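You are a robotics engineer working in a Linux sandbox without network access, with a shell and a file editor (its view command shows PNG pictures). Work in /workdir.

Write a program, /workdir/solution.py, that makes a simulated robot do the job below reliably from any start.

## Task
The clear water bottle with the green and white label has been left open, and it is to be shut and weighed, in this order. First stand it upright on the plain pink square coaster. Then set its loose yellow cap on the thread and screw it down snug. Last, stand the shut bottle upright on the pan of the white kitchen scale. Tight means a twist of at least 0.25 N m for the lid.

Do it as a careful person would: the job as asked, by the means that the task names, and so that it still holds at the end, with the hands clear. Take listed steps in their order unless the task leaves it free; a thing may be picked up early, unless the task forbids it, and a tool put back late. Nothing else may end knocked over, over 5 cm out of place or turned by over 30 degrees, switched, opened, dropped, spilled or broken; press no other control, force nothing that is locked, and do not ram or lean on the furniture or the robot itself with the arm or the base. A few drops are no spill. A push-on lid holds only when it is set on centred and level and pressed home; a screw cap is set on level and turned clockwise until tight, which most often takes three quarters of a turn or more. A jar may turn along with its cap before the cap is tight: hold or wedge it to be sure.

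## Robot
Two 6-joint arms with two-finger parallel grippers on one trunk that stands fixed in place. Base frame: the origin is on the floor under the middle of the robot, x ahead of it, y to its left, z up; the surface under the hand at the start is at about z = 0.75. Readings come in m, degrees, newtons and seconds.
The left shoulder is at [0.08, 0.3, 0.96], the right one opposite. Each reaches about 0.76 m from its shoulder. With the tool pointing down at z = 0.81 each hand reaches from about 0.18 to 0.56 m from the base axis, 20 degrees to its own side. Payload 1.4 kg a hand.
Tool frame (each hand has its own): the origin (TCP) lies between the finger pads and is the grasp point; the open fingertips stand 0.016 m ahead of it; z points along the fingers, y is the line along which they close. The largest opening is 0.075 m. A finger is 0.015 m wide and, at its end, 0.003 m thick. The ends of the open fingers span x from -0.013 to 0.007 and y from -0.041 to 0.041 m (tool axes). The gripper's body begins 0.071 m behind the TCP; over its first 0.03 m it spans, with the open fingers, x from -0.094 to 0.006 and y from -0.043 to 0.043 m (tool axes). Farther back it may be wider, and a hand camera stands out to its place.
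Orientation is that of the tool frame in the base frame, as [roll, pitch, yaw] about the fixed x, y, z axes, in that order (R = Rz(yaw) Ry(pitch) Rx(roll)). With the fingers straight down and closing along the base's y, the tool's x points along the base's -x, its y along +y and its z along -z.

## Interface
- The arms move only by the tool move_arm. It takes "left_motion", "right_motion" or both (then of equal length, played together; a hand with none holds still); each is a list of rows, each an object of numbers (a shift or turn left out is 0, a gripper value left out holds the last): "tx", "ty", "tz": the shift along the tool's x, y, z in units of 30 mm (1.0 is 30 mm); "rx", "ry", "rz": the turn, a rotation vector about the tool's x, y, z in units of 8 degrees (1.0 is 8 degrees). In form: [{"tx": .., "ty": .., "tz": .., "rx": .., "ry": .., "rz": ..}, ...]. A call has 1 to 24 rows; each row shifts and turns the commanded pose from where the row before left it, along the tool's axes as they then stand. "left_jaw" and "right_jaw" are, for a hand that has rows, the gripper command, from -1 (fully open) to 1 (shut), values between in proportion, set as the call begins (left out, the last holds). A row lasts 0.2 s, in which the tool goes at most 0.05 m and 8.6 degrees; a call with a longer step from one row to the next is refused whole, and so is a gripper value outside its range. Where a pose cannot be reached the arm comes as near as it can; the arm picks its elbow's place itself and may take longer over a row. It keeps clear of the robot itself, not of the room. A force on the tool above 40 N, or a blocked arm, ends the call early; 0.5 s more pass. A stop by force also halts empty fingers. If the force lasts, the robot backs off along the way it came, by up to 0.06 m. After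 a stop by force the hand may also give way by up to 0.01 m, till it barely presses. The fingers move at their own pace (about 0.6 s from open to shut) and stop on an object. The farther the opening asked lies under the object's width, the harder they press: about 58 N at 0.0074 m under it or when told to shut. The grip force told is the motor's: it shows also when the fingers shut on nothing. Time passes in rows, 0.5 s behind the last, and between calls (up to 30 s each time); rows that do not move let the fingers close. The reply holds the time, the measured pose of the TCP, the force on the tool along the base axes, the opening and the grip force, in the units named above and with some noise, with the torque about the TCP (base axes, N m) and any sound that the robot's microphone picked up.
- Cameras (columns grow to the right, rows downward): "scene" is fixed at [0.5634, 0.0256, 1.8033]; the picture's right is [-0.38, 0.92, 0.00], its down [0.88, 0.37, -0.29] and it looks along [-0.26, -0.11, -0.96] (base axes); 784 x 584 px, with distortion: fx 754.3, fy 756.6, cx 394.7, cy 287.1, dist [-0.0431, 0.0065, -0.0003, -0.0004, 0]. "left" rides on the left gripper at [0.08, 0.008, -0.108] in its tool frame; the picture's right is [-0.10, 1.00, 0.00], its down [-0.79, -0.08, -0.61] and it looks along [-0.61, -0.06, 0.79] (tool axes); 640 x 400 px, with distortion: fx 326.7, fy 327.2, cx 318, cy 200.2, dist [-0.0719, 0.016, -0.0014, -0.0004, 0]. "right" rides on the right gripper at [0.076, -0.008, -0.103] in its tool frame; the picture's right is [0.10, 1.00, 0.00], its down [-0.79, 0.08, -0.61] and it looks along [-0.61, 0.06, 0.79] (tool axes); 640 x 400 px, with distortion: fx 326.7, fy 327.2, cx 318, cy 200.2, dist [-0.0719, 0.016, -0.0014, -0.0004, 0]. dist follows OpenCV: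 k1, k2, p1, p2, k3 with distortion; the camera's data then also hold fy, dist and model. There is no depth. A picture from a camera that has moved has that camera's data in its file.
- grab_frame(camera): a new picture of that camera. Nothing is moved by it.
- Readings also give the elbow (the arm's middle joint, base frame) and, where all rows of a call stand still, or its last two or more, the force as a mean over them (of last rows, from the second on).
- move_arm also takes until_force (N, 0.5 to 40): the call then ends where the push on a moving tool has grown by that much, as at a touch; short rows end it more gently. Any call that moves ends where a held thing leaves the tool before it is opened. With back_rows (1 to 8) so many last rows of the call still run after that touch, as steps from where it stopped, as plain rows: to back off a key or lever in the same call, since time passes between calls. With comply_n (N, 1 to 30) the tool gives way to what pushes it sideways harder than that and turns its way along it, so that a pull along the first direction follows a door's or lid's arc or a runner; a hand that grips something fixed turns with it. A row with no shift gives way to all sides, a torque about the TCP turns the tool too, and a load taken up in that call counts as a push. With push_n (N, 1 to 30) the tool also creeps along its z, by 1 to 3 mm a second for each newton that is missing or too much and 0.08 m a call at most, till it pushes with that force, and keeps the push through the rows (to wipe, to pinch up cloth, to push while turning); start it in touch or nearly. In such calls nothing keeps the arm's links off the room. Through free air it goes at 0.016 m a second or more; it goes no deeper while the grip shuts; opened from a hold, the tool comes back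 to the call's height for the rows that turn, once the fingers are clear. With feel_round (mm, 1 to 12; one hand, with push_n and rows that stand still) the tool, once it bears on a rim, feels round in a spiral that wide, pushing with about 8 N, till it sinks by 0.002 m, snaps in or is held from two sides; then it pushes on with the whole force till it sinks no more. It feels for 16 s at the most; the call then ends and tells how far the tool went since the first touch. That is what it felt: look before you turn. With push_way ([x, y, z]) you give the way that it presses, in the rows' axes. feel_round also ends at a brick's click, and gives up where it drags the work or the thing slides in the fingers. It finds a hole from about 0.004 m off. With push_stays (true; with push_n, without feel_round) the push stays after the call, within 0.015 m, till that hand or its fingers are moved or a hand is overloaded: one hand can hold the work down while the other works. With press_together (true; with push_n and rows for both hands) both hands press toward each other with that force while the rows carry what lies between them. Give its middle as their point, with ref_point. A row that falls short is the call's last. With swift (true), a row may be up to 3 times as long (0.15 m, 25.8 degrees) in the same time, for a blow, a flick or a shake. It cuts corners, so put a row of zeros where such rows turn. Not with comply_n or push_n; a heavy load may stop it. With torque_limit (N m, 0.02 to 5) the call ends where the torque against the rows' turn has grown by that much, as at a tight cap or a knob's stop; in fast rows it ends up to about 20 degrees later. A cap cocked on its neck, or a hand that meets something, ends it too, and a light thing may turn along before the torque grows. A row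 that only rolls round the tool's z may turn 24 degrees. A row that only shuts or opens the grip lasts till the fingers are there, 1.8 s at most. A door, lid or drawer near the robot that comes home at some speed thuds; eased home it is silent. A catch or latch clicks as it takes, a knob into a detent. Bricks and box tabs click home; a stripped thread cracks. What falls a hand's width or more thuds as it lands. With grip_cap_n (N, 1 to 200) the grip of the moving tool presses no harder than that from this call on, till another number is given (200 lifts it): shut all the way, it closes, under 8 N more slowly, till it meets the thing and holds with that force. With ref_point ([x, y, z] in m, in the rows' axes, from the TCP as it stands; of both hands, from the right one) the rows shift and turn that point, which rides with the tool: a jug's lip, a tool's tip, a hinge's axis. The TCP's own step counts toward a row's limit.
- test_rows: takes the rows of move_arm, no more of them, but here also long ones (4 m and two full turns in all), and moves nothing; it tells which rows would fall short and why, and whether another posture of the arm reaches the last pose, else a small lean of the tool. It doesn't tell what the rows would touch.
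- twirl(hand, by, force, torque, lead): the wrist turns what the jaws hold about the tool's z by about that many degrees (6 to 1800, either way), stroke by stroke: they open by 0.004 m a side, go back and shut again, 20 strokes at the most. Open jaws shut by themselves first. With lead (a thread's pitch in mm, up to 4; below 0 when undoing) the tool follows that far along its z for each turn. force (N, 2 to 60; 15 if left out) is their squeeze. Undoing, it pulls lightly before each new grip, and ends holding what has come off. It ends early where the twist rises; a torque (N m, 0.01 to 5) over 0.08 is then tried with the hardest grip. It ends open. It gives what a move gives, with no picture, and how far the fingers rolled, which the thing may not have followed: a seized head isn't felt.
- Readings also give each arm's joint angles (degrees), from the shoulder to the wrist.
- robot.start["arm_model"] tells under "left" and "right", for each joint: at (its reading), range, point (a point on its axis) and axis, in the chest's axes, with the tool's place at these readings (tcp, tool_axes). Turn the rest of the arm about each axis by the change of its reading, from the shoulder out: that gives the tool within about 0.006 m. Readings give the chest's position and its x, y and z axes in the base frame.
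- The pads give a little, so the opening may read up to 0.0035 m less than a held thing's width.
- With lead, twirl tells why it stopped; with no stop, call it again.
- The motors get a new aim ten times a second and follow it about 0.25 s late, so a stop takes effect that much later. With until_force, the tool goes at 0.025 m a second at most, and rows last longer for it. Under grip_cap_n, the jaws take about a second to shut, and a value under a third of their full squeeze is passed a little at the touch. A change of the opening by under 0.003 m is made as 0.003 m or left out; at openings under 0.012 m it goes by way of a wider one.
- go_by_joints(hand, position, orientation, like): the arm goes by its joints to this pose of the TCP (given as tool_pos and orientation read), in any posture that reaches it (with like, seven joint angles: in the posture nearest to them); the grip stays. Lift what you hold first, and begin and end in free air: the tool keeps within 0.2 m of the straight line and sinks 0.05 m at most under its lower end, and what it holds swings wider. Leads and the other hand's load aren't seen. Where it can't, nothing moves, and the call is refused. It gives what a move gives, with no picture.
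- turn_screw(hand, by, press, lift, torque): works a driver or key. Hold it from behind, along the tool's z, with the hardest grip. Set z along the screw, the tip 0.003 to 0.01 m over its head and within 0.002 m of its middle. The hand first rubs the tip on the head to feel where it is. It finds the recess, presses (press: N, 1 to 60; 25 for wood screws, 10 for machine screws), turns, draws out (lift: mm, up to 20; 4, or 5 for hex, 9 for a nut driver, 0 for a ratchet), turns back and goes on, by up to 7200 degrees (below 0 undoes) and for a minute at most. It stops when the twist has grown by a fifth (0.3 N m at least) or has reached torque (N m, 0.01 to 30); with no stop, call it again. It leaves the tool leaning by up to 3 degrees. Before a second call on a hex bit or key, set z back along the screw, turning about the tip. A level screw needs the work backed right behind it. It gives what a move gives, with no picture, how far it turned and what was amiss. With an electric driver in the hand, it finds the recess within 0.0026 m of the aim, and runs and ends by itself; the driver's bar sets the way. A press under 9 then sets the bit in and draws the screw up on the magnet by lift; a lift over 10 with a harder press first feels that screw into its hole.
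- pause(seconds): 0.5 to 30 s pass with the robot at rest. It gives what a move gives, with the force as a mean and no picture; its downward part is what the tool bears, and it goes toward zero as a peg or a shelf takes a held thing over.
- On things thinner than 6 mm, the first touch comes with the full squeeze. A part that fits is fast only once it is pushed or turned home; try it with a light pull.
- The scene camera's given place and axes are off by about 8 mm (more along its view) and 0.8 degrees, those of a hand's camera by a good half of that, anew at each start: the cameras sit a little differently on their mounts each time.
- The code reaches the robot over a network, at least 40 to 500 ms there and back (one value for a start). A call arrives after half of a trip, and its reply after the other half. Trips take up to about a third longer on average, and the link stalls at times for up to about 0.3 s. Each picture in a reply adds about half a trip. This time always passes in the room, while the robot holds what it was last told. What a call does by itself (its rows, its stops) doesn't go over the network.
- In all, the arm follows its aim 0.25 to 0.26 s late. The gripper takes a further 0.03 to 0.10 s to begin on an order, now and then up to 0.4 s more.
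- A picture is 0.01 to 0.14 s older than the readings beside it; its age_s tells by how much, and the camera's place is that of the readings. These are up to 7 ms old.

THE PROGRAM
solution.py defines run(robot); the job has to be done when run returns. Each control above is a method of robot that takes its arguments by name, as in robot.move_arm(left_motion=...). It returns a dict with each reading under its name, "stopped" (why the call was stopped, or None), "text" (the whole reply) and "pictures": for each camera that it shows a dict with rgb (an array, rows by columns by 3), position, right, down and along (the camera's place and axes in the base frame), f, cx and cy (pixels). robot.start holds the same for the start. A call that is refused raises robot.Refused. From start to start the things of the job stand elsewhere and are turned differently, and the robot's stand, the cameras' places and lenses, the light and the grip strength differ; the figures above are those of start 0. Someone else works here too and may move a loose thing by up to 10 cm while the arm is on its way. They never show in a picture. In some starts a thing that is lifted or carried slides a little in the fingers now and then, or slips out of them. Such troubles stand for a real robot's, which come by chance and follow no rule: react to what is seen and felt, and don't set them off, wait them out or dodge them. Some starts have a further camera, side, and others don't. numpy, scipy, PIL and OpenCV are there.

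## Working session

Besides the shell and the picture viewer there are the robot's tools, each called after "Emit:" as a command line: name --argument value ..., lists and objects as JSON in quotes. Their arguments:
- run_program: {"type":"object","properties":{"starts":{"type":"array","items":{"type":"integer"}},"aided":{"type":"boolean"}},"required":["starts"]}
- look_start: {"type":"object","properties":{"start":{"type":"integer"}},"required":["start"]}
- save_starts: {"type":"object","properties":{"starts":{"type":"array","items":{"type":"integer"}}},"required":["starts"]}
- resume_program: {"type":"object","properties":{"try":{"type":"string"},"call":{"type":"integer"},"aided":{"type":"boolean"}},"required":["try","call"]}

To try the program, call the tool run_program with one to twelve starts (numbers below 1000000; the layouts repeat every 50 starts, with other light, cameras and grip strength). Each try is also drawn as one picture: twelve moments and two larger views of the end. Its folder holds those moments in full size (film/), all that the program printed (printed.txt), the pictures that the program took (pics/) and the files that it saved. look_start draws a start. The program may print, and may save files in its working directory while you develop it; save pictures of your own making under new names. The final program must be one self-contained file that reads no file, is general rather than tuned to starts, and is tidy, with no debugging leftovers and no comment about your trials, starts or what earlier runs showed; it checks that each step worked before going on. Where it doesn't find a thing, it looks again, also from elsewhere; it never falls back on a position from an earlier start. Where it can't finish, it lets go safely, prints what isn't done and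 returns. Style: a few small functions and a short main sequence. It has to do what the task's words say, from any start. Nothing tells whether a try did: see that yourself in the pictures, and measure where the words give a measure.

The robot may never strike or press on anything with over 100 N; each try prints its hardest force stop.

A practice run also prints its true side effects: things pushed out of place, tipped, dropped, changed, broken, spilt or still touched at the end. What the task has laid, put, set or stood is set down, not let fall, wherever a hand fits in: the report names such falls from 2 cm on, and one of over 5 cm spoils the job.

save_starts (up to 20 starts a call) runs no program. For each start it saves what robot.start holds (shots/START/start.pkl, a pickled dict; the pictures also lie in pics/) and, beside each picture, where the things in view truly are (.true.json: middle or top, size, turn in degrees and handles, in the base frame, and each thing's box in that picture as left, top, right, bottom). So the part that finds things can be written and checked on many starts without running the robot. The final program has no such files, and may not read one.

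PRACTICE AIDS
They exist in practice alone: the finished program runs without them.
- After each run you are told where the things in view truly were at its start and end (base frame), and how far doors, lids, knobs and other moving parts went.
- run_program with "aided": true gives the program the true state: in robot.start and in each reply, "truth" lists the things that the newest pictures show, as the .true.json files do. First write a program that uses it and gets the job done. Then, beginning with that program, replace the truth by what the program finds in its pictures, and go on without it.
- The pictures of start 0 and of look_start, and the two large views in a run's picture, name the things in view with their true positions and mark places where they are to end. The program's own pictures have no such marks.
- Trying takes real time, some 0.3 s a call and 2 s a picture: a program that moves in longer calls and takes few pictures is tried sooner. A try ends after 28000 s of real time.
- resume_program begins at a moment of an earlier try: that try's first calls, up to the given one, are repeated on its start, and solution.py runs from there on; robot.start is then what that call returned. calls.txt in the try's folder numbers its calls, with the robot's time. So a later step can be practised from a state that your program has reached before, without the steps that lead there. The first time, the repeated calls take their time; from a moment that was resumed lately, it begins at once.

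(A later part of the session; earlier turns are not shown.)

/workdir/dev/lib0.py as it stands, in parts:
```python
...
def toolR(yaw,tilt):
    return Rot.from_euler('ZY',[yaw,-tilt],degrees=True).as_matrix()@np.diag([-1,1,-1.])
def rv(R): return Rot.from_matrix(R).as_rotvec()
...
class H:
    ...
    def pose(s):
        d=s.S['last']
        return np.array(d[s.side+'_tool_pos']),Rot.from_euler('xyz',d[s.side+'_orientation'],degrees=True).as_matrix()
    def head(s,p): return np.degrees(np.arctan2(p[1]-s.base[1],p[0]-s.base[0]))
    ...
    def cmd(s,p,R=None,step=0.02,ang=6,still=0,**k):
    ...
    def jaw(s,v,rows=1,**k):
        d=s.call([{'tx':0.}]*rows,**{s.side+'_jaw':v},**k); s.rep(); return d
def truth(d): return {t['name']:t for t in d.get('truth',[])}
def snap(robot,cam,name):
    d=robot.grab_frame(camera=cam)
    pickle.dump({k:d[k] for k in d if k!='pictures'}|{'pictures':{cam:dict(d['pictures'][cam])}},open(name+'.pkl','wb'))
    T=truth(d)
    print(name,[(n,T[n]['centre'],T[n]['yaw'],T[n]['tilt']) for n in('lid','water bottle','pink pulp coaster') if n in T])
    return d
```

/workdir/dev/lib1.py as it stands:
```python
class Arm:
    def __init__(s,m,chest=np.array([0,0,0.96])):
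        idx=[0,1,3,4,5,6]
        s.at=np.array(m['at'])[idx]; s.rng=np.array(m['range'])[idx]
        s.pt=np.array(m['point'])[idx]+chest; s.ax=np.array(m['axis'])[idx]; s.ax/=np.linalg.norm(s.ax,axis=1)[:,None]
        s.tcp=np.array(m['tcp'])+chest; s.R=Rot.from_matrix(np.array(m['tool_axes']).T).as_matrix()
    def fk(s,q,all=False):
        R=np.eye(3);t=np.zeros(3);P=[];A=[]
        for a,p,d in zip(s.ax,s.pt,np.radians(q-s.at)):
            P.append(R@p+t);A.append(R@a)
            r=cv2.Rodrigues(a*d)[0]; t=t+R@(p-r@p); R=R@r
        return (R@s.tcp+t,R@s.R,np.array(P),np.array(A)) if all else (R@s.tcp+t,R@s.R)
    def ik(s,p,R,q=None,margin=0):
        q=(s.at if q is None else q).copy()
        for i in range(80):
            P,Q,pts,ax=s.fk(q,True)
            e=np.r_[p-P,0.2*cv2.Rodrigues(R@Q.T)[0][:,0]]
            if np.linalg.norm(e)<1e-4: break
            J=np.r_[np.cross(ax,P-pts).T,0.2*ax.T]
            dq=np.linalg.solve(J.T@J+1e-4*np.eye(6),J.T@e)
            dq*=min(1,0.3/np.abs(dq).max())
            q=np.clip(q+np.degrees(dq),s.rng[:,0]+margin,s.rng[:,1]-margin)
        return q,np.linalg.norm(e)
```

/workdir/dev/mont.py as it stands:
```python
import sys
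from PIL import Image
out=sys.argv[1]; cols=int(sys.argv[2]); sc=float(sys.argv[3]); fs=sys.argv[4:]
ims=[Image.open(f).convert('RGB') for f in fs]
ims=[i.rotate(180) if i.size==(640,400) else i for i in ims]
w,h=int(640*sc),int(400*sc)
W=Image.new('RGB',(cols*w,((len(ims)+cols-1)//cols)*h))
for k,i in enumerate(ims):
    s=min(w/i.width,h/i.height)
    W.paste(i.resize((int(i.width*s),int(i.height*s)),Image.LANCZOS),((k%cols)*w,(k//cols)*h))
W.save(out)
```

```bash
cd /workdir; cat $(ls -d runs/* | tail -1)/printed.txt
```

```text
left 0 [ 0.01  0.6   0.3   0.6  -0.25  0.33] lag [-0.01 -0.6  -0.3  -0.6   0.25 -0.33] read-ik [-0.   0.1 -0.   0.1  0.1 -0. ] [0.6, 0.0, -1.2] [-0.02, 0.09, 0.01]
left 2 [ 1.96  1.12 -0.92  1.22  1.58  1.87] lag [ 0.04  0.88 -1.08  0.78  0.42  0.13] read-ik [-0.1 -0.1 -0.  -0.1 -0.  -0.1] [-3.4, 2.6, -2.2] [-0.01, 0.0, -0.09]
left 2.3 [ 2.14  1.88 -2.    2.13  1.96  2.02] lag [ 0.16  0.42 -0.3   0.17  0.34  0.28] read-ik [ 0.1 -0.  -0.   0.   0.1  0.1] [-2.7, 3.0, -2.0] [-0.05, 0.02, -0.09]
left 2.1 [ 2.06  1.88 -2.04  2.18  1.97  2.04] lag [ 0.04  0.22 -0.06 -0.08  0.13  0.06] read-ik [-0.1 -0.   0.  -0.  -0.  -0. ] [-1.1, 0.9, -0.5] [0.0, -0.03, 0.02]
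left 1.9 [ 1.86  1.89 -2.05  2.17  1.82  1.95] lag [ 0.04  0.01  0.15 -0.27  0.08 -0.05] read-ik [ 0.1 -0.   0.  -0.   0.   0. ] [-1.8, 0.6, -0.7] [-0.01, 0.01, 0.02]
left 1.7 [ 1.83  1.88 -2.06  2.19  1.9   1.93] lag [-0.13 -0.18  0.36 -0.49 -0.2  -0.23] read-ik [-0.  -0.   0.  -0.  -0.1 -0. ] [-1.8, 0.3, -0.4] [-0.02, -0.04, 0.02]
left 1.5 [ 1.78  1.71 -1.62  1.52  1.93  1.97] lag [-0.28 -0.21  0.12 -0.02 -0.43 -0.47] read-ik [ 0.   0.  -0.   0.   0.  -0.1] [3.8, -3.0, 2.7] [-0.01, -0.01, 0.01]
left 1.2 [ 1.53  1.61 -1.46  1.44  1.63  1.51] lag [-0.33 -0.41  0.26 -0.24 -0.43 -0.31] read-ik [-0.  -0.1  0.1 -0.1  0.  -0. ] [-1.0, -0.6, 0.6] [0.03, -0.02, 0.1]
left 0.9 [ 1.19  1.58 -1.41  1.43  1.5   1.3 ] lag [-0.29 -0.68  0.51 -0.53 -0.6  -0.4 ] read-ik [ 0.  -0.   0.1 -0.1  0.   0. ] [2.4, -1.3, 1.5] [0.02, -0.02, 0.04]
left 0.6 [ 0.7   1.28 -1.11  1.12  0.83  0.9 ] lag [-0.1  -0.68  0.51 -0.52 -0.23 -0.3 ] read-ik [ 0.  -0.  -0.  -0.1 -0.   0. ] [3.5, -2.4, 1.5] [0.03, 0.04, 0.07]
left 0.3 [ 0.6   1.18 -0.99  1.    0.72  0.73] lag [-0.3  -0.88  0.69 -0.7  -0.42 -0.43] read-ik [ 0.   0.1 -0.1  0.1  0.   0.1] [2.8, -2.7, -0.1] [-0.01, 0.01, 0.06]
left 0 [ 0.26  0.42 -0.02  0.1   0.47  0.37] lag [-0.26 -0.42  0.02 -0.1  -0.47 -0.37] read-ik [ 0.   0.  -0.   0.1 -0.   0. ] [-0.8, 0.9, -1.2] [0.03, -0.01, 0.09]
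left -0.5 [-0.37  0.13  0.21 -0.13 -0.39 -0.14] lag [-0.13 -0.63  0.29 -0.37 -0.11 -0.36] read-ik [ 0.1 -0.1 -0.  -0.   0.   0. ] [3.6, -2.9, 2.6] [0.07, 0.08, 0.11]
left -1 [-0.64 -0.18  0.45 -0.37 -0.38 -0.69] lag [-0.36 -0.82  0.55 -0.63 -0.62 -0.31] read-ik [ 0.  -0.1  0.  -0.1  0.  -0. ] [1.3, -2.4, 1.4] [0.01, 0.04, 0.06]
left -1.3 [-1.02 -0.81  1.37 -1.24 -0.74 -1.15] lag [-0.28 -0.49 -0.07 -0.06 -0.56 -0.15] read-ik [ 0.  -0.  -0.   0.1 -0.  -0. ] [3.5, -2.2, 0.8] [0.05, 0.05, 0.1]
left -1.6 [-1.25 -0.85  1.35 -1.18 -0.87 -1.34] lag [-0.35 -0.75  0.25 -0.42 -0.73 -0.26] read-ik [-0.   0.   0.   0.  -0.1 -0.1] [2.0, -1.7, 1.3] [0.04, 0.02, 0.08]
left -1.9 [-1.63 -1.36  1.72 -1.72 -1.29 -1.7 ] lag [-0.27 -0.54  0.18 -0.18 -0.61 -0.2 ] read-ik [ 0.  0. -0. -0.  0.  0.] [2.4, -2.7, 1.3] [0.0, 0.05, 0.07]
left -2.2 [-1.89 -1.56  1.79 -1.8  -1.45 -1.9 ] lag [-0.31 -0.64  0.41 -0.4  -0.75 -0.3 ] read-ik [-0.   0.  -0.1  0.1 -0.   0. ] [0.5, -1.5, -0.6] [0.05, 0.04, 0.09]
left -2 [-1.84 -1.54  1.77 -1.69 -1.41 -1.87] lag [-0.16 -0.46  0.23 -0.31 -0.59 -0.13] read-ik [-0.1 -0.  -0.  -0.  -0.1 -0. ] [4.2, -1.6, 2.4] [0.05, 0.03, 0.04]
left -1.7 [-1.68 -1.53  1.81 -1.73 -1.42 -1.74] lag [-0.02 -0.17 -0.11  0.03 -0.28  0.04] read-ik [-0. -0. -0. -0. -0.  0.] [-0.7, 0.0, -1.5] [-0.01, -0.03, -0.01]
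left -1.4 [-1.56 -1.51  1.78 -1.72 -1.4  -1.72] lag [ 0.16  0.11 -0.38  0.32  0.    0.32] read-ik [ 0.1 -0.  -0.  -0.   0.   0. ] [-1.7, 2.1, -1.1] [0.02, -0.03, 0.0]
left -1 [-1.35 -1.51  1.68 -1.42 -1.41 -1.48] lag [ 0.35  0.51 -0.68  0.42  0.41  0.48] read-ik [ 0.1  0.1 -0.  -0.   0.  -0. ] [-3.8, 2.2, -2.6] [-0.03, -0.04, -0.01]
left -0.5 [-0.64 -1.07  1.31 -1.12 -0.76 -0.75] lag [ 0.14  0.57 -0.81  0.62  0.26  0.25] read-ik [-0.1  0.  -0.   0.1 -0.  -0. ] [-1.2, 0.5, -0.7] [-0.01, -0.02, -0.03]
left 0 [-0.32 -0.67  0.94 -0.76 -0.45 -0.34] lag [ 0.32  0.67 -0.94  0.76  0.45  0.34] read-ik [ 0.  0.  0.  0. -0.  0.] [-1.5, 1.8, -1.6] [-0.08, -0.09, -0.09]
left 0.5 [ 0.32 -0.07  0.02  0.15  0.23  0.18] lag [ 0.18  0.57 -0.52  0.35  0.27  0.32] read-ik [-0.   0.   0.1 -0.1  0.   0. ] [-3.8, 3.1, -2.3] [-0.05, -0.06, -0.05]
left 1 [ 0.75  0.12 -0.08  0.26  0.55  0.77] lag [ 0.25  0.88 -0.92  0.74  0.45  0.23] read-ik [-0.   0.  -0.1  0.  -0.  -0.1] [-3.4, 3.1, -0.5] [-0.02, 0.05, -0.12]
left 1.5 [ 1.4   0.99 -0.85  0.86  1.26  1.23] lag [ 0.1   0.51 -0.65  0.64  0.24  0.27] read-ik [ 0.  -0.   0.  -0.1 -0.  -0. ] [0.3, 0.8, -0.7] [-0.05, -0.01, -0.08]
left 0 [ 0.03 -0.37  0.27  0.1   0.21  0.02] lag [-0.03  0.37 -0.27 -0.1  -0.21 -0.02] read-ik [-0.  0. -0.  0. -0. -0.] [-2.7, -0.6, 1.0] [0.03, 0.06, 0.0]
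left 2 [ 1.81  1.45 -1.42  1.2   1.57  1.76] lag [ 0.19  0.55 -0.58  0.8   0.43  0.24] read-ik [-0.   0.   0.   0.   0.  -0.1] [-4.0, 1.3, 0.5] [0.0, -0.04, -0.09]
left 2.3 [ 1.98  1.7  -1.91  1.95  1.79  2.01] lag [ 0.32  0.6  -0.39  0.35  0.51  0.29] read-ik [ 0.   0.1  0.   0.1  0.  -0. ] [-3.5, 0.2, -0.1] [-0.03, -0.06, -0.05]
left 2.1 [ 1.98  1.73 -2.05  2.16  1.78  2.01] lag [ 0.12  0.37 -0.05 -0.06  0.32  0.09] read-ik [ 0.   0.   0.1 -0.1  0.  -0. ] [-4.8, 0.9, 0.1] [-0.04, -0.06, -0.05]
left 1.9 [ 1.87  1.7  -1.94  1.78  1.74  1.91] lag [ 0.03  0.2   0.04  0.12  0.16 -0.01] read-ik [ 0.  -0.  -0.   0.   0.1 -0. ] [0.5, 0.1, 1.1] [-0.04, 0.03, 0.05]
left 1.7 [ 1.79  1.69 -1.98  1.83  1.74  1.93] lag [-0.09  0.01  0.28 -0.13 -0.04 -0.23] read-ik [ 0.  -0.  -0.  -0.   0.1 -0. ] [-0.4, -1.0, 0.7] [0.0, -0.02, 0.04]
left 1.5 [ 1.61  1.64 -1.87  1.76  1.57  1.42] lag [-0.11 -0.14  0.37 -0.26 -0.07  0.08] read-ik [-0.   0.  -0.   0.1  0.  -0. ] [2.2, 0.2, 0.6] [-0.02, 0.05, 0.07]
left 1.2 [ 1.31  1.68 -1.51  1.35  1.37  1.41] lag [-0.11 -0.48  0.31 -0.15 -0.17 -0.21] read-ik [-0. -0.  0. -0.  0. -0.] [2.4, 0.0, -1.1] [0.04, 0.04, 0.02]
left 0.9 [ 1.08  1.66 -1.38  1.44  1.3   1.3 ] lag [-0.18 -0.76  0.48 -0.54 -0.4  -0.4 ] read-ik [ 0.   0.   0.1 -0.1 -0.   0. ] [4.0, -0.9, -1.6] [0.01, 0.04, 0.07]
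left 0.6 [ 0.82  1.32 -0.9   0.99  0.99  0.89] lag [-0.22 -0.72  0.3  -0.39 -0.39 -0.29] read-ik [-0.  -0.1  0.   0.   0.   0. ] [3.2, -0.4, -0.8] [0.0, 0.02, 0.08]
left 0.3 [ 0.42  1.14 -0.68  0.74  0.55  0.45] lag [-0.12 -0.84  0.38 -0.44 -0.25 -0.15] read-ik [-0.   0.  -0.   0.1 -0.1  0. ] [4.5, -0.1, -0.1] [0.02, 0.08, 0.07]
left 0 [ 0.03  0.66 -0.37  0.5   0.02  0.03] lag [-0.03 -0.66  0.37 -0.5  -0.02 -0.03] read-ik [-0.   0.  -0.  -0.1 -0.  -0. ] [7.8, -0.4, -2.2] [0.0, 0.09, 0.07]
left -0.5 [-0.24  0.3  -0.07  0.16 -0.12 -0.22] lag [-0.26 -0.8   0.57 -0.66 -0.38 -0.28] read-ik [ 0.  -0.   0.1 -0.1  0.   0. ] [8.0, -0.2, -2.4] [-0.02, 0.1, 0.07]
left -1 [-0.82 -0.45  0.84 -0.69 -0.62 -0.89] lag [-0.18 -0.55  0.16 -0.31 -0.38 -0.11] read-ik [-0.1  0.  -0.  -0.  -0.1 -0. ] [3.4, -1.2, -1.0] [0.02, 0.05, 0.05]
left -1.3 [-1.18 -0.62  0.99 -0.86 -1.   -1.19] lag [-0.12 -0.68  0.31 -0.44 -0.3  -0.11] read-ik [-0.   0.1 -0.1  0.1 -0.1 -0. ] [7.2, -1.2, -1.4] [0.02, 0.1, 0.11]
left -1.6 [-1.47 -0.67  0.87 -0.78 -1.25 -1.44] lag [-0.13 -0.93  0.73 -0.82 -0.35 -0.16] read-ik [ 0.1 -0.1  0.1 -0.1  0.   0. ] [1.7, 0.2, -0.7] [0.02, -0.02, 0.05]
left -1.9 [-1.73 -1.05  1.26 -1.08 -1.64 -1.74] lag [-0.17 -0.85  0.64 -0.82 -0.26 -0.16] read-ik [ 0.   0.  -0.  -0.  -0.1 -0.1] [4.1, -0.1, -1.3] [0.03, 0.01, 0.04]
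left -2.2 [-2.06 -1.62  2.29 -2.23 -1.83 -1.84] lag [-0.14 -0.58 -0.09  0.03 -0.37 -0.36] read-ik [ 0.1 -0.  -0.1  0.   0.   0. ] [3.5, -0.1, -1.1] [-0.03, 0.07, 0.04]
left -2 [-1.93 -1.56  2.21 -2.01 -1.81 -1.99] lag [-0.07 -0.44 -0.21  0.01 -0.19 -0.01] read-ik [ 0.   0.   0.  -0.1  0.  -0. ] [0.6, 0.7, -1.6] [0.02, -0.03, 0.05]
left -1.7 [-1.72 -1.49  2.23 -2.1  -1.66 -1.9 ] lag [ 0.02 -0.21 -0.53  0.4  -0.04  0.2 ] read-ik [ 0. -0. -0.  0. -0. -0.] [-5.3, 0.2, -0.6] [-0.03, -0.04, -0.06]
left -1.4 [-1.6  -1.53  1.63 -1.56 -1.65 -1.88] lag [ 0.2   0.13 -0.23  0.16  0.25  0.48] read-ik [ 0.  -0.   0.1 -0.  -0.1 -0. ] [-3.2, 1.3, 0.6] [0.01, -0.06, -0.06]
left -1 [-1.26 -1.43  1.26 -1.21 -1.56 -1.25] lag [ 0.26  0.43 -0.26  0.21  0.56  0.25] read-ik [-0.  -0.  -0.   0.  -0.  -0.1] [-4.3, 0.0, 0.6] [0.01, -0.07, -0.07]
left -0.5 [-0.84 -1.11  1.21 -1.19 -0.98 -0.8 ] lag [ 0.34  0.61 -0.71  0.69  0.48  0.3 ] read-ik [ 0. -0.  0. -0. -0.  0.] [-3.2, 0.6, 0.4] [-0.01, 0.01, -0.03]
left 0 [-0.25 -0.5   0.38 -0.47 -0.43 -0.22] lag [ 0.25  0.5  -0.38  0.47  0.43  0.22] read-ik [-0.  -0.  -0.1  0.1 -0.1  0. ] [-3.5, -0.4, 1.9] [-0.04, -0.04, -0.05]
left 0.5 [ 0.35  0.08 -0.31  0.33  0.03  0.39] lag [ 0.15  0.42 -0.19  0.17  0.47  0.11] read-ik [-0.  -0.   0.  -0.   0.1  0. ] [-2.2, 1.1, 1.1] [-0.05, 0.02, -0.07]
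left 1 [ 0.74  0.44 -0.38  0.34  0.52  0.73] lag [ 0.26  0.56 -0.62  0.66  0.48  0.27] read-ik [0.1 0.  0.  0.1 0.1 0.1] [-6.6, 1.9, 1.2] [-0.04, -0.11, -0.06]
left 1.5 [ 1.36  1.14 -1.17  1.06  1.26  1.37] lag [ 0.14  0.36 -0.33  0.44  0.24  0.13] read-ik [-0.1 -0.1  0.1 -0.  -0.1 -0.1] [-2.3, 1.6, 1.1] [-0.01, -0.01, -0.09]
right 0 [ 0.1  -0.02 -0.43  0.05  0.16  0.33] lag [-0.1   0.02  0.43 -0.05 -0.16 -0.33] read-ik [ 0.1 -0.1  0.   0.   0.   0.1] [0.6, -0.8, 1.8] [0.01, 0.07, 0.03]
right 2 [ 2.02  1.86 -1.66  1.38  2.05  1.67] lag [-0.02  0.14 -0.34  0.62 -0.05  0.33] read-ik [-0.1 -0.   0.1 -0.  -0.1  0. ] [-2.7, -2.1, 0.3] [0.0, -0.07, 0.04]
right 2.3 [ 2.1   2.01 -1.68  1.44  2.08  2.01] lag [ 0.2   0.29 -0.62  0.86  0.22  0.29] read-ik [-0.1 -0.1  0.1 -0.1 -0.1 -0. ] [-2.6, -1.3, 1.8] [-0.03, -0.06, 0.02]
right 2.1 [ 2.03  1.98 -1.69  1.46  2.01  1.99] lag [ 0.07  0.12 -0.41  0.64  0.09  0.11] read-ik [ 0.  -0.1  0.1  0.  -0.  -0. ] [-2.4, -1.5, -0.2] [-0.03, -0.05, 0.02]
right 1.9 [ 1.9   1.88 -1.63  1.71  1.89  1.91] lag [-0.    0.02 -0.27  0.19  0.01 -0.01] read-ik [ 0.   0.   0.  -0.   0.1 -0. ] [0.2, 0.0, 0.3] [-0.02, 0.01, 0.05]
right 1.7 [ 1.96  1.81 -1.63  1.78  2.04  1.96] lag [-0.26 -0.11 -0.07 -0.08 -0.34 -0.26] read-ik [-0.   0.   0.  -0.  -0.1  0. ] [3.0, 0.7, -3.1] [0.06, -0.07, 0.03]
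right 1.5 [ 1.66  1.75 -1.64  1.63  1.76  1.88] lag [-0.16 -0.25  0.14 -0.13 -0.26 -0.38] read-ik [-0.   0.1  0.  -0.2  0.1  0. ] [1.0, 2.0, -1.8] [0.04, 0.02, -0.09]
right 1.2 [ 1.35  1.78 -1.63  1.49  1.33  1.32] lag [-0.15 -0.58  0.43 -0.29 -0.13 -0.12] read-ik [ 0.   0.   0.   0.1 -0.  -0. ] [1.6, 1.4, -1.5] [-0.01, 0.03, -0.03]
right 0.9 [ 0.98  1.42 -1.63  1.63  0.97  1.31] lag [-0.08 -0.52  0.73 -0.73 -0.07 -0.41] read-ik [-0. -0.  0. -0.  0. -0.] [3.0, 1.0, -0.7] [0.02, 0.0, -0.03]
right 0.6 [ 0.72  1.13 -1.3   1.39  0.76  0.95] lag [-0.12 -0.53  0.7  -0.79 -0.16 -0.35] read-ik [ 0.  -0.  -0.   0.1  0.1  0. ] [2.2, 1.9, 0.9] [-0.03, 0.1, -0.04]
right 0.3 [ 0.57  1.02 -0.9   0.6   0.69  0.51] lag [-0.27 -0.72  0.6  -0.3  -0.39 -0.21] read-ik [ 0.1 -0.1 -0.   0.1  0.1 -0. ] [1.0, 2.3, -0.1] [0.02, 0.13, -0.06]
right 0 [-0.07  0.38 -0.58  0.69 -0.13  0.36] lag [ 0.07 -0.38  0.58 -0.69  0.13 -0.36] read-ik [ 0.   0.1  0.1 -0.2  0.   0. ] [2.5, 1.9, 0.6] [0.05, 0.11, -0.05]
right -0.5 [-0.29  0.12  0.11 -0.24 -0.18 -0.08] lag [-0.21 -0.62  0.39 -0.26 -0.32 -0.42] read-ik [ 0.  -0.  -0.1  0.1 -0.  -0. ] [3.2, 2.1, -1.3] [0.03, 0.05, -0.03]
right -1 [-1.09 -0.61  0.51 -0.34 -1.28 -0.78] lag [ 0.09 -0.39  0.49 -0.66  0.28 -0.22] read-ik [ 0.  -0.1  0.1 -0.1  0.2  0.1] [2.8, 2.8, -1.1] [0.0, 0.05, -0.02]
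right -1.3 [-1.13 -0.71  0.96 -1.3  -1.18 -1.1 ] lag [-0.17 -0.59  0.34  0.   -0.12 -0.2 ] read-ik [-0.  0.  0. -0. -0. -0.] [1.8, 1.2, 0.2] [0.0, 0.06, -0.02]
right -1.6 [-1.35 -1.16  1.04 -1.25 -1.39 -1.17] lag [-0.25 -0.44  0.56 -0.35 -0.21 -0.43] read-ik [-0.  -0.  -0.   0.   0.1  0.1] [4.8, 2.1, -2.4] [0.02, 0.04, -0.05]
right -1.9 [-1.59 -1.15  1.18 -1.42 -1.39 -1.51] lag [-0.31 -0.75  0.72 -0.48 -0.51 -0.39] read-ik [ 0.  -0.   0.   0.1 -0.   0. ] [1.7, 2.3, -2.2] [-0.01, 0.05, -0.05]
right -2.2 [-2.09 -1.64  1.64 -1.73 -2.12 -2.05] lag [-0.11 -0.56  0.56 -0.47 -0.08 -0.15] read-ik [ 0.  -0.   0.1  0.   0.   0. ] [1.6, 0.7, 1.1] [0.05, 0.09, -0.11]
right -2 [-2.04 -1.66  1.62 -1.59 -2.07 -2.01] lag [ 0.04 -0.34  0.38 -0.41  0.07  0.01] read-ik [-0.  -0.   0.1 -0.   0.1  0. ] [0.9, -0.2, -0.9] [0.03, -0.03, 0.02]
right -1.7 [-1.81 -1.59  1.69 -1.81 -1.95 -1.98] lag [ 0.11 -0.11  0.01  0.11  0.25  0.28] read-ik [ 0.1  0.   0.  -0.1  0.  -0. ] [1.3, -0.2, 0.9] [-0.03, 0.01, 0.03]
right -1.4 [-1.61 -1.53  1.55 -1.21 -1.42 -1.46] lag [ 0.21  0.13 -0.15 -0.19  0.02  0.06] read-ik [-0.  -0.1  0.  -0.  -0.1 -0.1] [-1.6, -2.0, 0.8] [-0.01, -0.05, 0.02]
right -1 [-1.39 -1.39  1.58 -1.25 -1.32 -1.18] lag [ 0.39  0.39 -0.58  0.25  0.32  0.18] read-ik [ 0.  0.  0.  0.  0. -0.] [-2.7, -1.6, 0.6] [-0.03, 0.0, 0.02]
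right -0.5 [-0.98 -0.81  0.76 -0.6  -1.06 -0.79] lag [ 0.48  0.31 -0.26  0.1   0.56  0.29] read-ik [-0.1 -0.1  0.  -0.  -0.1 -0. ] [-2.5, -1.2, 0.0] [-0.03, -0.05, 0.04]
right 0 [-0.16 -0.31  0.62 -0.41 -0.14 -0.16] lag [ 0.16  0.31 -0.62  0.41  0.14  0.16] read-ik [ 0.   0.   0.1 -0.1  0.   0. ] [-3.0, -2.2, 0.5] [-0.03, -0.04, 0.05]
right 0.5 [ 0.06  0.15  0.06  0.2  -0.07  0.19] lag [ 0.44  0.35 -0.56  0.3   0.57  0.31] read-ik [-0.   0.1  0.  -0.  -0.  -0. ] [-2.2, -1.8, 0.7] [-0.03, 0.0, 0.07]
right 1 [ 0.78  0.57 -0.56  0.82  0.85  0.83] lag [ 0.22  0.43 -0.44  0.18  0.15  0.17] read-ik [-0.  -0.1  0.1 -0.   0.  -0. ] [-2.5, -2.1, 1.7] [-0.04, 0.0, 0.09]
right 1.5 [ 1.14  1.11 -0.99  1.1   0.95  1.24] lag [ 0.36  0.39 -0.51  0.4   0.55  0.26] read-ik [ 0.   0.  -0.   0.1  0.   0. ] [-0.6, -1.2, 0.0] [-0.05, 0.0, 0.0]
```

```bash
cd /workdir; cat > dev/lib2.py <<'E'
def settle(h,p,R,tol=.0012,n=8,**k):
    A=h.A; W=np.array([.22,.55,.5,.45,.35,.22])
    qt,e=A.ik(p,R,h.q())
    if e>1e-3: print('unreachable',e)
    rep=h.rep;h.rep=lambda:0
    h.cmd(p,R,**k); bias=np.zeros(6)
    for i in range(n):
        P,Q=h.pose()
        if np.linalg.norm(P-p)<tol: break
        qm,_=A.ik(P,Q,qt); qc,_=A.ik(h.cp,h.cR,qt); e=qt-qm; lag=qc-qm
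        move=np.abs(e)>np.array([.08,.1,.12,.2,.2,.3])
        s=np.sign(e); 
        new=np.where(move,qt+s*np.maximum(s*lag,0.6*W),qc)
        h.cmd(*A.fk(new))
    h.rep=rep; P,Q=h.pose(); print('settle',i,np.round((P-p)*1e3,1),np.round(np.degrees(rv(Q@R.T)),1),end=' | '); h.rep()
H.q=lambda s: np.array(s.S['last'][s.side+'_joint angles'])[[0,1,3,4,5,6]]
def tr(S,*names):
    T=truth(S['last']); print('   T',[(n,T[n]['centre'],T[n]['yaw'],T[n]['tilt']) for n in names if n in T]); return T
def setup(robot):
    S={'last':robot.start};L=H(robot,'left',S);R=H(robot,'right',S)
    return S,L,R
def unit(y): return np.array([np.cos(np.radians(y)),np.sin(np.radians(y)),0])
E
cat > dev/p3.py <<'E'
def run(robot):
    S,L,R=setup(robot)
    for h in (L,R): h.A=Arm(robot.start['arm_model'][h.side])
    T=truth(robot.start);b=np.array(T['water bottle']['centre']);c=np.array(T['lid']['centre']);k=np.array(T['pink pulp coaster']['centre'])
    y=R.head(b);Q=toolR(y,75);u=unit(y); g=np.r_[b[:2],0.855]
    R.cmd(R.cp+[0,0,.03])
    settle(R,g-u*.14+[0,0,.02],Q);snap(robot,'right','r1')
    settle(R,g-u*.06,Q,tol=.002);snap(robot,'right','r2')
    settle(R,g,Q,step=.01,tol=.002);snap(robot,'right','r3');tr(S,'water bottle')
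    R.jaw(1,rows=6,grip_cap_n=20);tr(S,'water bottle')
    R.cmd(R.cp+[0,0,.03],step=.005);tr(S,'water bottle');snap(robot,'right','r4')
    y=R.head(k)+15;Q=toolR(y,75)
    R.cmd(np.r_[k[:2],R.cp[2]],Q,step=.015,ang=3);tr(S,'water bottle')
    T=tr(S,'water bottle'); R.cmd(R.cp+np.r_[(k-T['water bottle']['centre'])[:2],0]);tr(S,'water bottle')
    for i in range(9):
        R.cmd(R.cp+[0,0,-.004]);tr(S,'water bottle')
    R.jaw(-1,rows=4);T=tr(S,'water bottle');snap(robot,'right','r5')
    b=np.array(T['water bottle']['centre']);g=np.r_[b[:2],0.85]
    settle(R,g,Q);R.jaw(1,rows=6,grip_cap_n=20);tr(S,'water bottle');snap(robot,'right','r6')
    y=L.head(c);Q=toolR(y,30)
    L.cmd(L.cp+[0,0,.0],left_jaw=-.4)
    g=np.r_[c[:2],.7565]-Q[:,2]*.012+[0,0,.002]
    settle(L,g+[0,0,.03],Q);snap(robot,'left','l1')
    settle(L,g,Q,step=.005);snap(robot,'left','l2');tr(S,'lid')
    L.jaw(1,rows=6,grip_cap_n=20);tr(S,'lid');snap(robot,'left','l3')
    L.cmd(L.cp+[0,0,.03],step=.01);tr(S,'lid');snap(robot,'left','l4')
    L.cmd(np.array([.42,.25,1.01]));tr(S,'lid')
    y=L.head(b)+10;Q=toolR(y,30)
    g=np.r_[b[:2],.99]-Q[:,2]*.012
    settle(L,g,Q);tr(S,'lid','water bottle');snap(robot,'left','l5');snap(robot,'scene','s5');snap(robot,'side','s6')
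    pickle.dump((L.cp,L.cR,R.cp,R.cR,robot.start['arm_model']),open('/workdir/dev/state.pkl','wb'))
E
cat dev/lib0.py dev/lib1.py dev/lib2.py dev/p3.py > solution.py; echo 'cd /workdir; cat $(ls -d runs/* | tail -1)/printed.txt' > dev/last.sh
```

```text
(no output)
```

Emit:
run_program --starts '[1]' --aided true

```text
start 1: the program ran to its end; ended at 64 s after 56 calls; force stops 0; side effects: coaster was pushed out of place; bottle is still touched; bottle/cap is still touched; picture: runs/005_start1/film.png
truly, at the start (base frame, m): water bottle middle [0.681, 0.06, 0.856], turned -51.0 degrees; pink pulp coaster middle [0.478, 0.065, 0.751], turned -114.0 degrees; kitchen scale pan top [0.551, -0.2, 0.768], turned -90.0 degrees; kitchen scale tare button middle [0.447, -0.255, 0.769], slid to -0.0 (shut 0.0, open 0.002); lid middle [0.533, 0.27, 0.756], turned -90.0 degrees; pink cards in an open sleeve middle [0.42, -0.45, 0.751], turned -90.0 degrees; kitchen scale middle [0.533, -0.2, 0.759], turned -90.0 degrees; right bench drawer middle [0.528, -0.264, 0.63], slid to 0.0 (shut 0.0, open 0.36); middle bench drawer middle [0.528, 0.351, 0.63], slid to 0.0 (shut 0.0, open 0.36); sponge middle [0.65, 0.215, 0.766]; rough cream art board middle [0.655, 0.36, 0.751], turned -88.0 degrees; blue wave gift box lid middle [0.64, -0.49, 0.779], turned -88.0 degrees; blue wave gift box middle [0.64, -0.49, 0.77], turned -88.0 degrees; blank art board middle [0.66, 0.51, 0.751], turned -92.0 degrees
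truly, at the end (base frame, m): water bottle middle [0.491, 0.066, 0.856], turned -51.0 degrees; pink pulp coaster middle [0.409, 0.086, 0.751], turned -120.0 degrees; kitchen scale pan top [0.551, -0.2, 0.768], turned -90.0 degrees; lid middle [0.484, 0.069, 0.989], turned -105.0 degrees; sponge middle [0.65, 0.215, 0.766]; kitchen scale middle [0.533, -0.2, 0.759], turned -90.0 degrees; kitchen scale tare button middle [0.447, -0.255, 0.769], slid to -0.0 (shut 0.0, open 0.002); rough cream art board middle [0.655, 0.36, 0.751], turned -88.0 degrees; middle bench drawer middle [0.528, 0.351, 0.63], slid to 0.0 (shut 0.0, open 0.36); rinsing bowl middle [0.83, 0.23, 0.784], turned -90.0 degrees; right bench drawer middle [0.528, -0.264, 0.63], slid to 0.0 (shut 0.0, open 0.36)
truly, parts that move: kitchen scale tare button slides from 0 (shut) to 2 (open) mm: -0 at the start, -0 to -0 on the way, -0 at the end; right bench drawer slides from 0 (shut) to 360 (open) mm: 0 at the start, 0 to 0 on the way, 0 at the end; middle bench drawer slides from 0 (shut) to 360 (open) mm: 0 at the start, 0 to 0 on the way, 0 at the end
lp coaster', [0.409, 0.086, 0.751], -120.0, 0)]
42.7 left at [0.3975 0.3    0.8855] err mm [ 0.1 -0.1  0.1] deg [0. 0. 0.] F [0.5, -0.3, -0.2] T [0.02, 0.0, 0.0] gap 0.0528 0.0
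settle 2 [-0.2  0.5 -0.7] [-0.  -0.2  0. ] | 46.6 left at [0.5268 0.2709 0.7982] err mm [2.5 1.5 6.7] deg [-0.  -0.7  0.2] F [1.0, 1.1, 1.6] T [-0.02, 0.06, -0.02] gap 0.0528 0.1
l1 [('lid', [0.533, 0.27, 0.756], -90.0, 0), ('water bottle', [0.49, 0.066, 0.856], -51.0, 0), ('pink pulp coaster', [0.409, 0.086, 0.751], -120.0, 0)]
settle 4 [0.8 0.1 0.1] [ 0.1 -0.  -0. ] | 51.8 left at [0.5278 0.2705 0.769 ] err mm [ 0.7  0.1 -1.4] deg [ 0.1  0.3 -0. ] F [6.4, -0.2, -2.5] T [-0.01, 0.06, 0.04] gap 0.0528 0.1
l2 [('lid', [0.533, 0.27, 0.756], -90.0, 0), ('water bottle', [0.49, 0.066, 0.856], -51.0, 0), ('pink pulp coaster', [0.409, 0.086, 0.751], -120.0, 0)]
   T [('lid', [0.533, 0.27, 0.756], -90.0, 0)]
55.4 left at [0.526  0.2705 0.7672] err mm [-1.1  0.1 -3.2] deg [0.  0.5 0. ] F [1.3, -0.2, -0.5] T [-0.01, -0.04, 0.04] gap 0.0308 15.8
   T [('lid', [0.533, 0.27, 0.757], -90.0, 0)]
l3 [('lid', [0.533, 0.27, 0.757], -90.0, 0), ('water bottle', [0.49, 0.066, 0.856], -51.0, 0), ('pink pulp coaster', [0.409, 0.086, 0.751], -120.0, 0)]
57.0 left at [0.5236 0.2709 0.7921] err mm [-3.5  0.5 -8.3] deg [ 0.1  0.9 -0.1] F [-0.7, -0.1, -2.7] T [-0.07, -0.07, 0.0] gap 0.0308 16.3
   T [('lid', [0.53, 0.271, 0.781], -90.0, 0)]
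l4 [('lid', [0.53, 0.271, 0.781], -90.0, 0), ('water bottle', [0.49, 0.066, 0.856], -51.0, 0), ('pink pulp coaster', [0.409, 0.086, 0.751], -120.0, 0)]
60.2 left at [0.419  0.2495 1.0038] err mm [-1.  -0.5 -6.2] deg [ 0.   0.7 -0.4] F [0.0, 0.7, -2.9] T [-0.06, -0.07, -0.06] gap 0.0308 15.4
   T [('lid', [0.426, 0.25, 0.993], -90.0, 0)]
settle 1 [-0.7 -0.3  0.1] [-0.2 -0.1 -0.1] | 63.7 left at [0.4766 0.0716 1.0005] err mm [-1.1  1.2  2.1] deg [-0.4 -0.5  0.1] F [-5.2, 2.8, -3.0] T [-0.05, -0.03, -0.03] gap 0.0308 15.8
   T [('lid', [0.484, 0.069, 0.989], -105.0, 1), ('water bottle', [0.491, 0.066, 0.857], -51.0, 0)]
l5 [('lid', [0.484, 0.069, 0.989], -105.0, 1), ('water bottle', [0.491, 0.066, 0.856], -51.0, 0), ('pink pulp coaster', [0.409, 0.086, 0.751], -120.0, 0)]
s5 [('lid', [0.484, 0.069, 0.989], -105.0, 1), ('water bottle', [0.491, 0.066, 0.856], -51.0, 0), ('pink pulp coaster', [0.409, 0.086, 0.751], -120.0, 0)]
s6 [('lid', [0.484, 0.069, 0.989], -105.0, 1), ('water bottle', [0.491, 0.066, 0.856], -51.0, 0), ('pink pulp coaster', [0.409, 0.086, 0.751], -120.0, 0)]
```

```bash
bash /workdir/dev/last.sh | cut -c1-200 | head -48; cd /workdir; ls $(ls -d runs/* | tail -1)/pics/*.png; tail -2 $(ls -d runs/* | tail -1)/calls.txt
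```

```text
1.0 right at [ 0.3957 -0.3024  0.9078] err mm [-2.7  0.3 -6.9] deg [0. 1. 0.] F [-1.1, -0.9, -4.0] T [0.0, 0.0, 0.03] gap 0.0749 0.0
settle 2 [ 0.3 -0.1 -0.2] [ 0.1  0.2 -0. ] | 6.7 right at [ 0.5602 -0.0103  0.8748] err mm [-3.9 -1.  -9.3] deg [-0.6  1.4  0.1] F [-1.4, -0.2, -1.4] T [0.01, 0.04, -0.06] gap 0.0749 0.1
r1 [('lid', [0.533, 0.27, 0.756], -90.0, 0), ('water bottle', [0.681, 0.06, 0.856], -51.0, 0), ('pink pulp coaster', [0.478, 0.065, 0.751], -114.0, 0)]
settle 1 [-0.4 -0.2 -1.3] [0.1 0.2 0.1] | 9.4 right at [0.6287 0.0297 0.8537] err mm [-0.8 -0.4  5.6] deg [ 0.4 -0.4  0.1] F [-4.5, -2.6, 1.6] T [-0.01, 0.01, 0.0] gap 0.0749 0.0
r2 [('lid', [0.533, 0.27, 0.756], -90.0, 0), ('water bottle', [0.681, 0.06, 0.856], -51.0, 0), ('pink pulp coaster', [0.478, 0.065, 0.751], -114.0, 0)]
settle 3 [-0.4  0.7  1.7] [ 0.1 -0.1 -0.4] | 14.0 right at [0.6806 0.0607 0.8567] err mm [-0.3  5.3 15.9] deg [ 1.1 -1.2  0.9] F [-6.4, -3.7, 2.2] T [0.12, -0.1, 0.05] gap 0.0749 0.0
r3 [('lid', [0.533, 0.27, 0.756], -90.0, 0), ('water bottle', [0.685, 0.064, 0.856], -66.0, 0), ('pink pulp coaster', [0.478, 0.065, 0.751], -114.0, 0)]
   T [('water bottle', [0.685, 0.064, 0.856], -66.0, 0)]
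17.2 right at [0.6793 0.063  0.8555] err mm [-1.6  7.6 14.7] deg [ 1.9 -0.9  1.2] F [-1.6, 0.6, 1.8] T [0.01, 0.15, 0.02] gap 0.0612 16.6
   T [('water bottle', [0.686, 0.062, 0.857], -68.0, 1)]
19.2 right at [0.6771 0.0619 0.8575] err mm [ -3.8   6.5 -13.3] deg [1.  0.6 1.2] F [4.7, 3.4, -2.7] T [0.2, -0.14, 0.02] gap 0.0612 16.5
   T [('water bottle', [0.682, 0.06, 0.857], -68.0, 2)]
r4 [('lid', [0.533, 0.27, 0.756], -90.0, 0), ('water bottle', [0.682, 0.06, 0.857], -68.0, 2), ('pink pulp coaster', [0.478, 0.065, 0.751], -114.0, 0)]
22.9 right at [0.4814 0.0584 0.8563] err mm [  3.4  -6.6 -14.5] deg [-1.2  1.4 -1.6] F [4.3, 2.5, -3.8] T [0.04, 0.01, -0.06] gap 0.0612 15.8
   T [('water bottle', [0.492, 0.051, 0.857], -44.0, 2)]
   T [('water bottle', [0.492, 0.051, 0.857], -44.0, 2)]
23.7 right at [0.4657 0.0725 0.8559] err mm [  1.7  -6.5 -14.9] deg [-1.5  1.1 -1. ] F [3.8, 2.4, -2.8] T [-0.13, 0.07, 0.07] gap 0.0612 16.7
   T [('water bottle', [0.477, 0.066, 0.857], -43.0, 1)]
24.6 right at [0.4658 0.0726 0.8556] err mm [  1.8  -6.4 -11.2] deg [-1.5  1.1 -0.9] F [1.1, 0.0, -0.9] T [-0.07, 0.08, 0.03] gap 0.0612 16.4
   T [('water bottle', [0.477, 0.066, 0.857], -43.0, 1)]
25.4 right at [0.4658 0.0728 0.8551] err mm [ 1.8 -6.2 -7.7] deg [-1.5  1.1 -0.9] F [0.6, -1.0, 1.8] T [-0.15, 0.1, 0.06] gap 0.0612 16.0
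   T [('water bottle', [0.477, 0.066, 0.857], -43.0, 1)]
26.2 right at [0.4661 0.0736 0.8548] err mm [ 2.1 -5.4 -4. ] deg [-1.2  0.8 -0.9] F [0.1, -1.3, 3.7] T [-0.16, 0.09, 0.06] gap 0.0612 16.2
   T [('water bottle', [0.478, 0.067, 0.857], -43.0, 1)]
27.3 right at [0.4669 0.0747 0.8551] err mm [ 2.9 -4.3  0.3] deg [-0.7  0.2 -0.8] F [-0.6, -2.3, -0.1] T [0.07, 0.0, 0.06] gap 0.0612 17.1
   T [('water bottle', [0.479, 0.069, 0.857], -44.0, 2)]
28.1 right at [0.4671 0.0756 0.8547] err mm [ 3.1 -3.4  3.9] deg [-0.3 -0.1 -0.7] F [-2.2, -4.0, 3.8] T [-0.13, 0.12, 0.02] gap 0.0612 17.1
   T [('water bottle', [0.48, 0.07, 0.857], -44.0, 2)]
28.9 right at [0.4678 0.0771 0.8542] err mm [ 3.8 -1.9  7.4] deg [ 0.4 -0.7 -0.6] F [-4.3, -4.4, 4.7] T [-0.15, 0.16, 0.03] gap 0.0612 16.5
   T [('water bottle', [0.481, 0.072, 0.857], -44.0, 2)]
30.3 right at [0.4682 0.0789 0.8544] err mm [ 4.2 -0.1 11.6] deg [ 1.2 -1.3 -0.4] F [-1.2, -2.7, 4.0] T [-0.06, 0.15, 0.02] gap 0.0609 16.1
   T [('water bottle', [0.481, 0.074, 0.857], -45.0, 2)]
31.6 right at [0.4686 0.0803 0.8545] err mm [ 4.6  1.3 15.7] deg [ 1.6 -1.9 -0.3] F [-2.5, -3.6, 5.4] T [-0.1, 0.17, 0.04] gap 0.0605 16.5
   T [('water bottle', [0.482, 0.076, 0.858], -46.0, 3)]
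33.0 right at [0.4689 0.0816 0.8543] err mm [ 4.9  2.6 19.5] deg [ 2.2 -2.4 -0.1] F [-2.5, -4.6, 5.6] T [-0.08, 0.12, 0.08] gap 0.0605 16.2
   T [('water bottle', [0.482, 0.077, 0.858], -46.0, 4)]
34.6 right at [0.4659 0.0794 0.8409] err mm [1.9 0.4 6.1] deg [ 0.7 -0.9 -0.2] F [-2.0, -2.6, 1.4] T [0.04, 0.06, 0.1] gap 0.0745 0.2
   T [('water bottle', [0.483, 0.07, 0.857], -46.0, 1)]
r5 [('lid', [0.533, 0.27, 0.756], -90.0, 0), ('water bottle', [0.483, 0.07, 0.857], -46.0, 1), ('pink pulp coaster', [0.409, 0.086, 0.751], -120.0, 0)]
settle 3 [-0.6  0.6  0.4] [0.2 0.1 0.2] | 38.4 right at [0.4824 0.0706 0.8504] err mm [-9.4  2.2 -4.6] deg [-0.4  1.2  1.3] F [-5.4, -0.9, 4.0] T [-0.05, 0.14, -0.04] gap 0.0745 0.9
41.5 right at [0.4838 0.072  0.8522] err mm [-8.   3.6 -2.8] deg [0.1 1.3 1.2] F [-2.0, -0.5, 1.9] T [-0.15, 0.19, 0.05] gap 0.0605 16.1
   T [('water bottle', [0.49, 0.066, 0.856], -51.0, 0)]
r6 [('lid', [0.533, 0.27, 0.756], -90.0, 0), ('water bottle', [0.49, 0.066, 0.856], -51.0, 0), ('pink pulp coaster', [0.409, 0.086, 0.751], -120.0, 0)]
42.7 left at [0.3975 0.3    0.8855] err mm [ 0.1 -0.1  0.1] deg [0. 0. 0.] F [0.5, -0.3, -0.2] T [0.02, 0.0, 0.0] gap 0.0528 0.0
settle 2 [-0.2  0.5 -0.7] [-0.  -0.2  0. ] | 46.6 left at [0.5268 0.2709 0.7982] err mm [2.5 1.5 6.7] deg [-0.  -0.7  0.2] F [1.0, 1.1, 1.6] T [-0.02, 0.06, -0.02] gap 0.0528 0.1
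l1 [('lid', [0.533, 0.27, 0.756], -90.0, 0), ('water bottle', [0.49, 0.066, 0.856], -51.0, 0), ('pink pulp coaster', [0.409, 0.086, 0.751], -120.0, 0)]
settle 4 [0.8 0.1 0.1] [ 0.1 -0.  -0. ] | 51.8 left at [0.5278 0.2705 0.769 ] err mm [ 0.7  0.1 -1.4] deg [ 0.1  0.3 -0. ] F [6.4, -0.2, -2.5] T [-0.01, 0.06, 0.04] gap 0.0528 0.1
l2 [('lid', [0.533, 0.27, 0.756], -90.0, 0), ('water bottle', [0.49, 0.066, 0.856], -51.0, 0), ('pink pulp coaster', [0.409, 0.086, 0.751], -120.0, 0)]
runs/005_start1/pics/000_left.png
runs/005_start1/pics/000_right.png
runs/005_start1/pics/000_scene.png
runs/005_start1/pics/000_side.png
runs/005_start1/pics/006_right.png
runs/005_start1/pics/009_right.png
runs/005_start1/pics/015_right.png
runs/005_start1/pics/019_right.png
runs/005_start1/pics/035_right.png
runs/005_start1/pics/042_right.png
runs/005_start1/pics/048_left.png
runs/005_start1/pics/055_left.png
runs/005_start1/pics/057_left.png
runs/005_start1/pics/060_left.png
runs/005_start1/pics/065_left.png
runs/005_start1/pics/066_scene.png
runs/005_start1/pics/067_side.png
55 64.0 s grab_frame
56 64.3 s grab_frame
```

```bash
cd /workdir/runs/005_start1/pics; python3 ../../../dev/mont.py /workdir/pics/a.png 2 1.2 042_right.png 057_left.png 060_left.png 065_left.png 066_scene.png 067_side.png
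```

```text
(no output)
```

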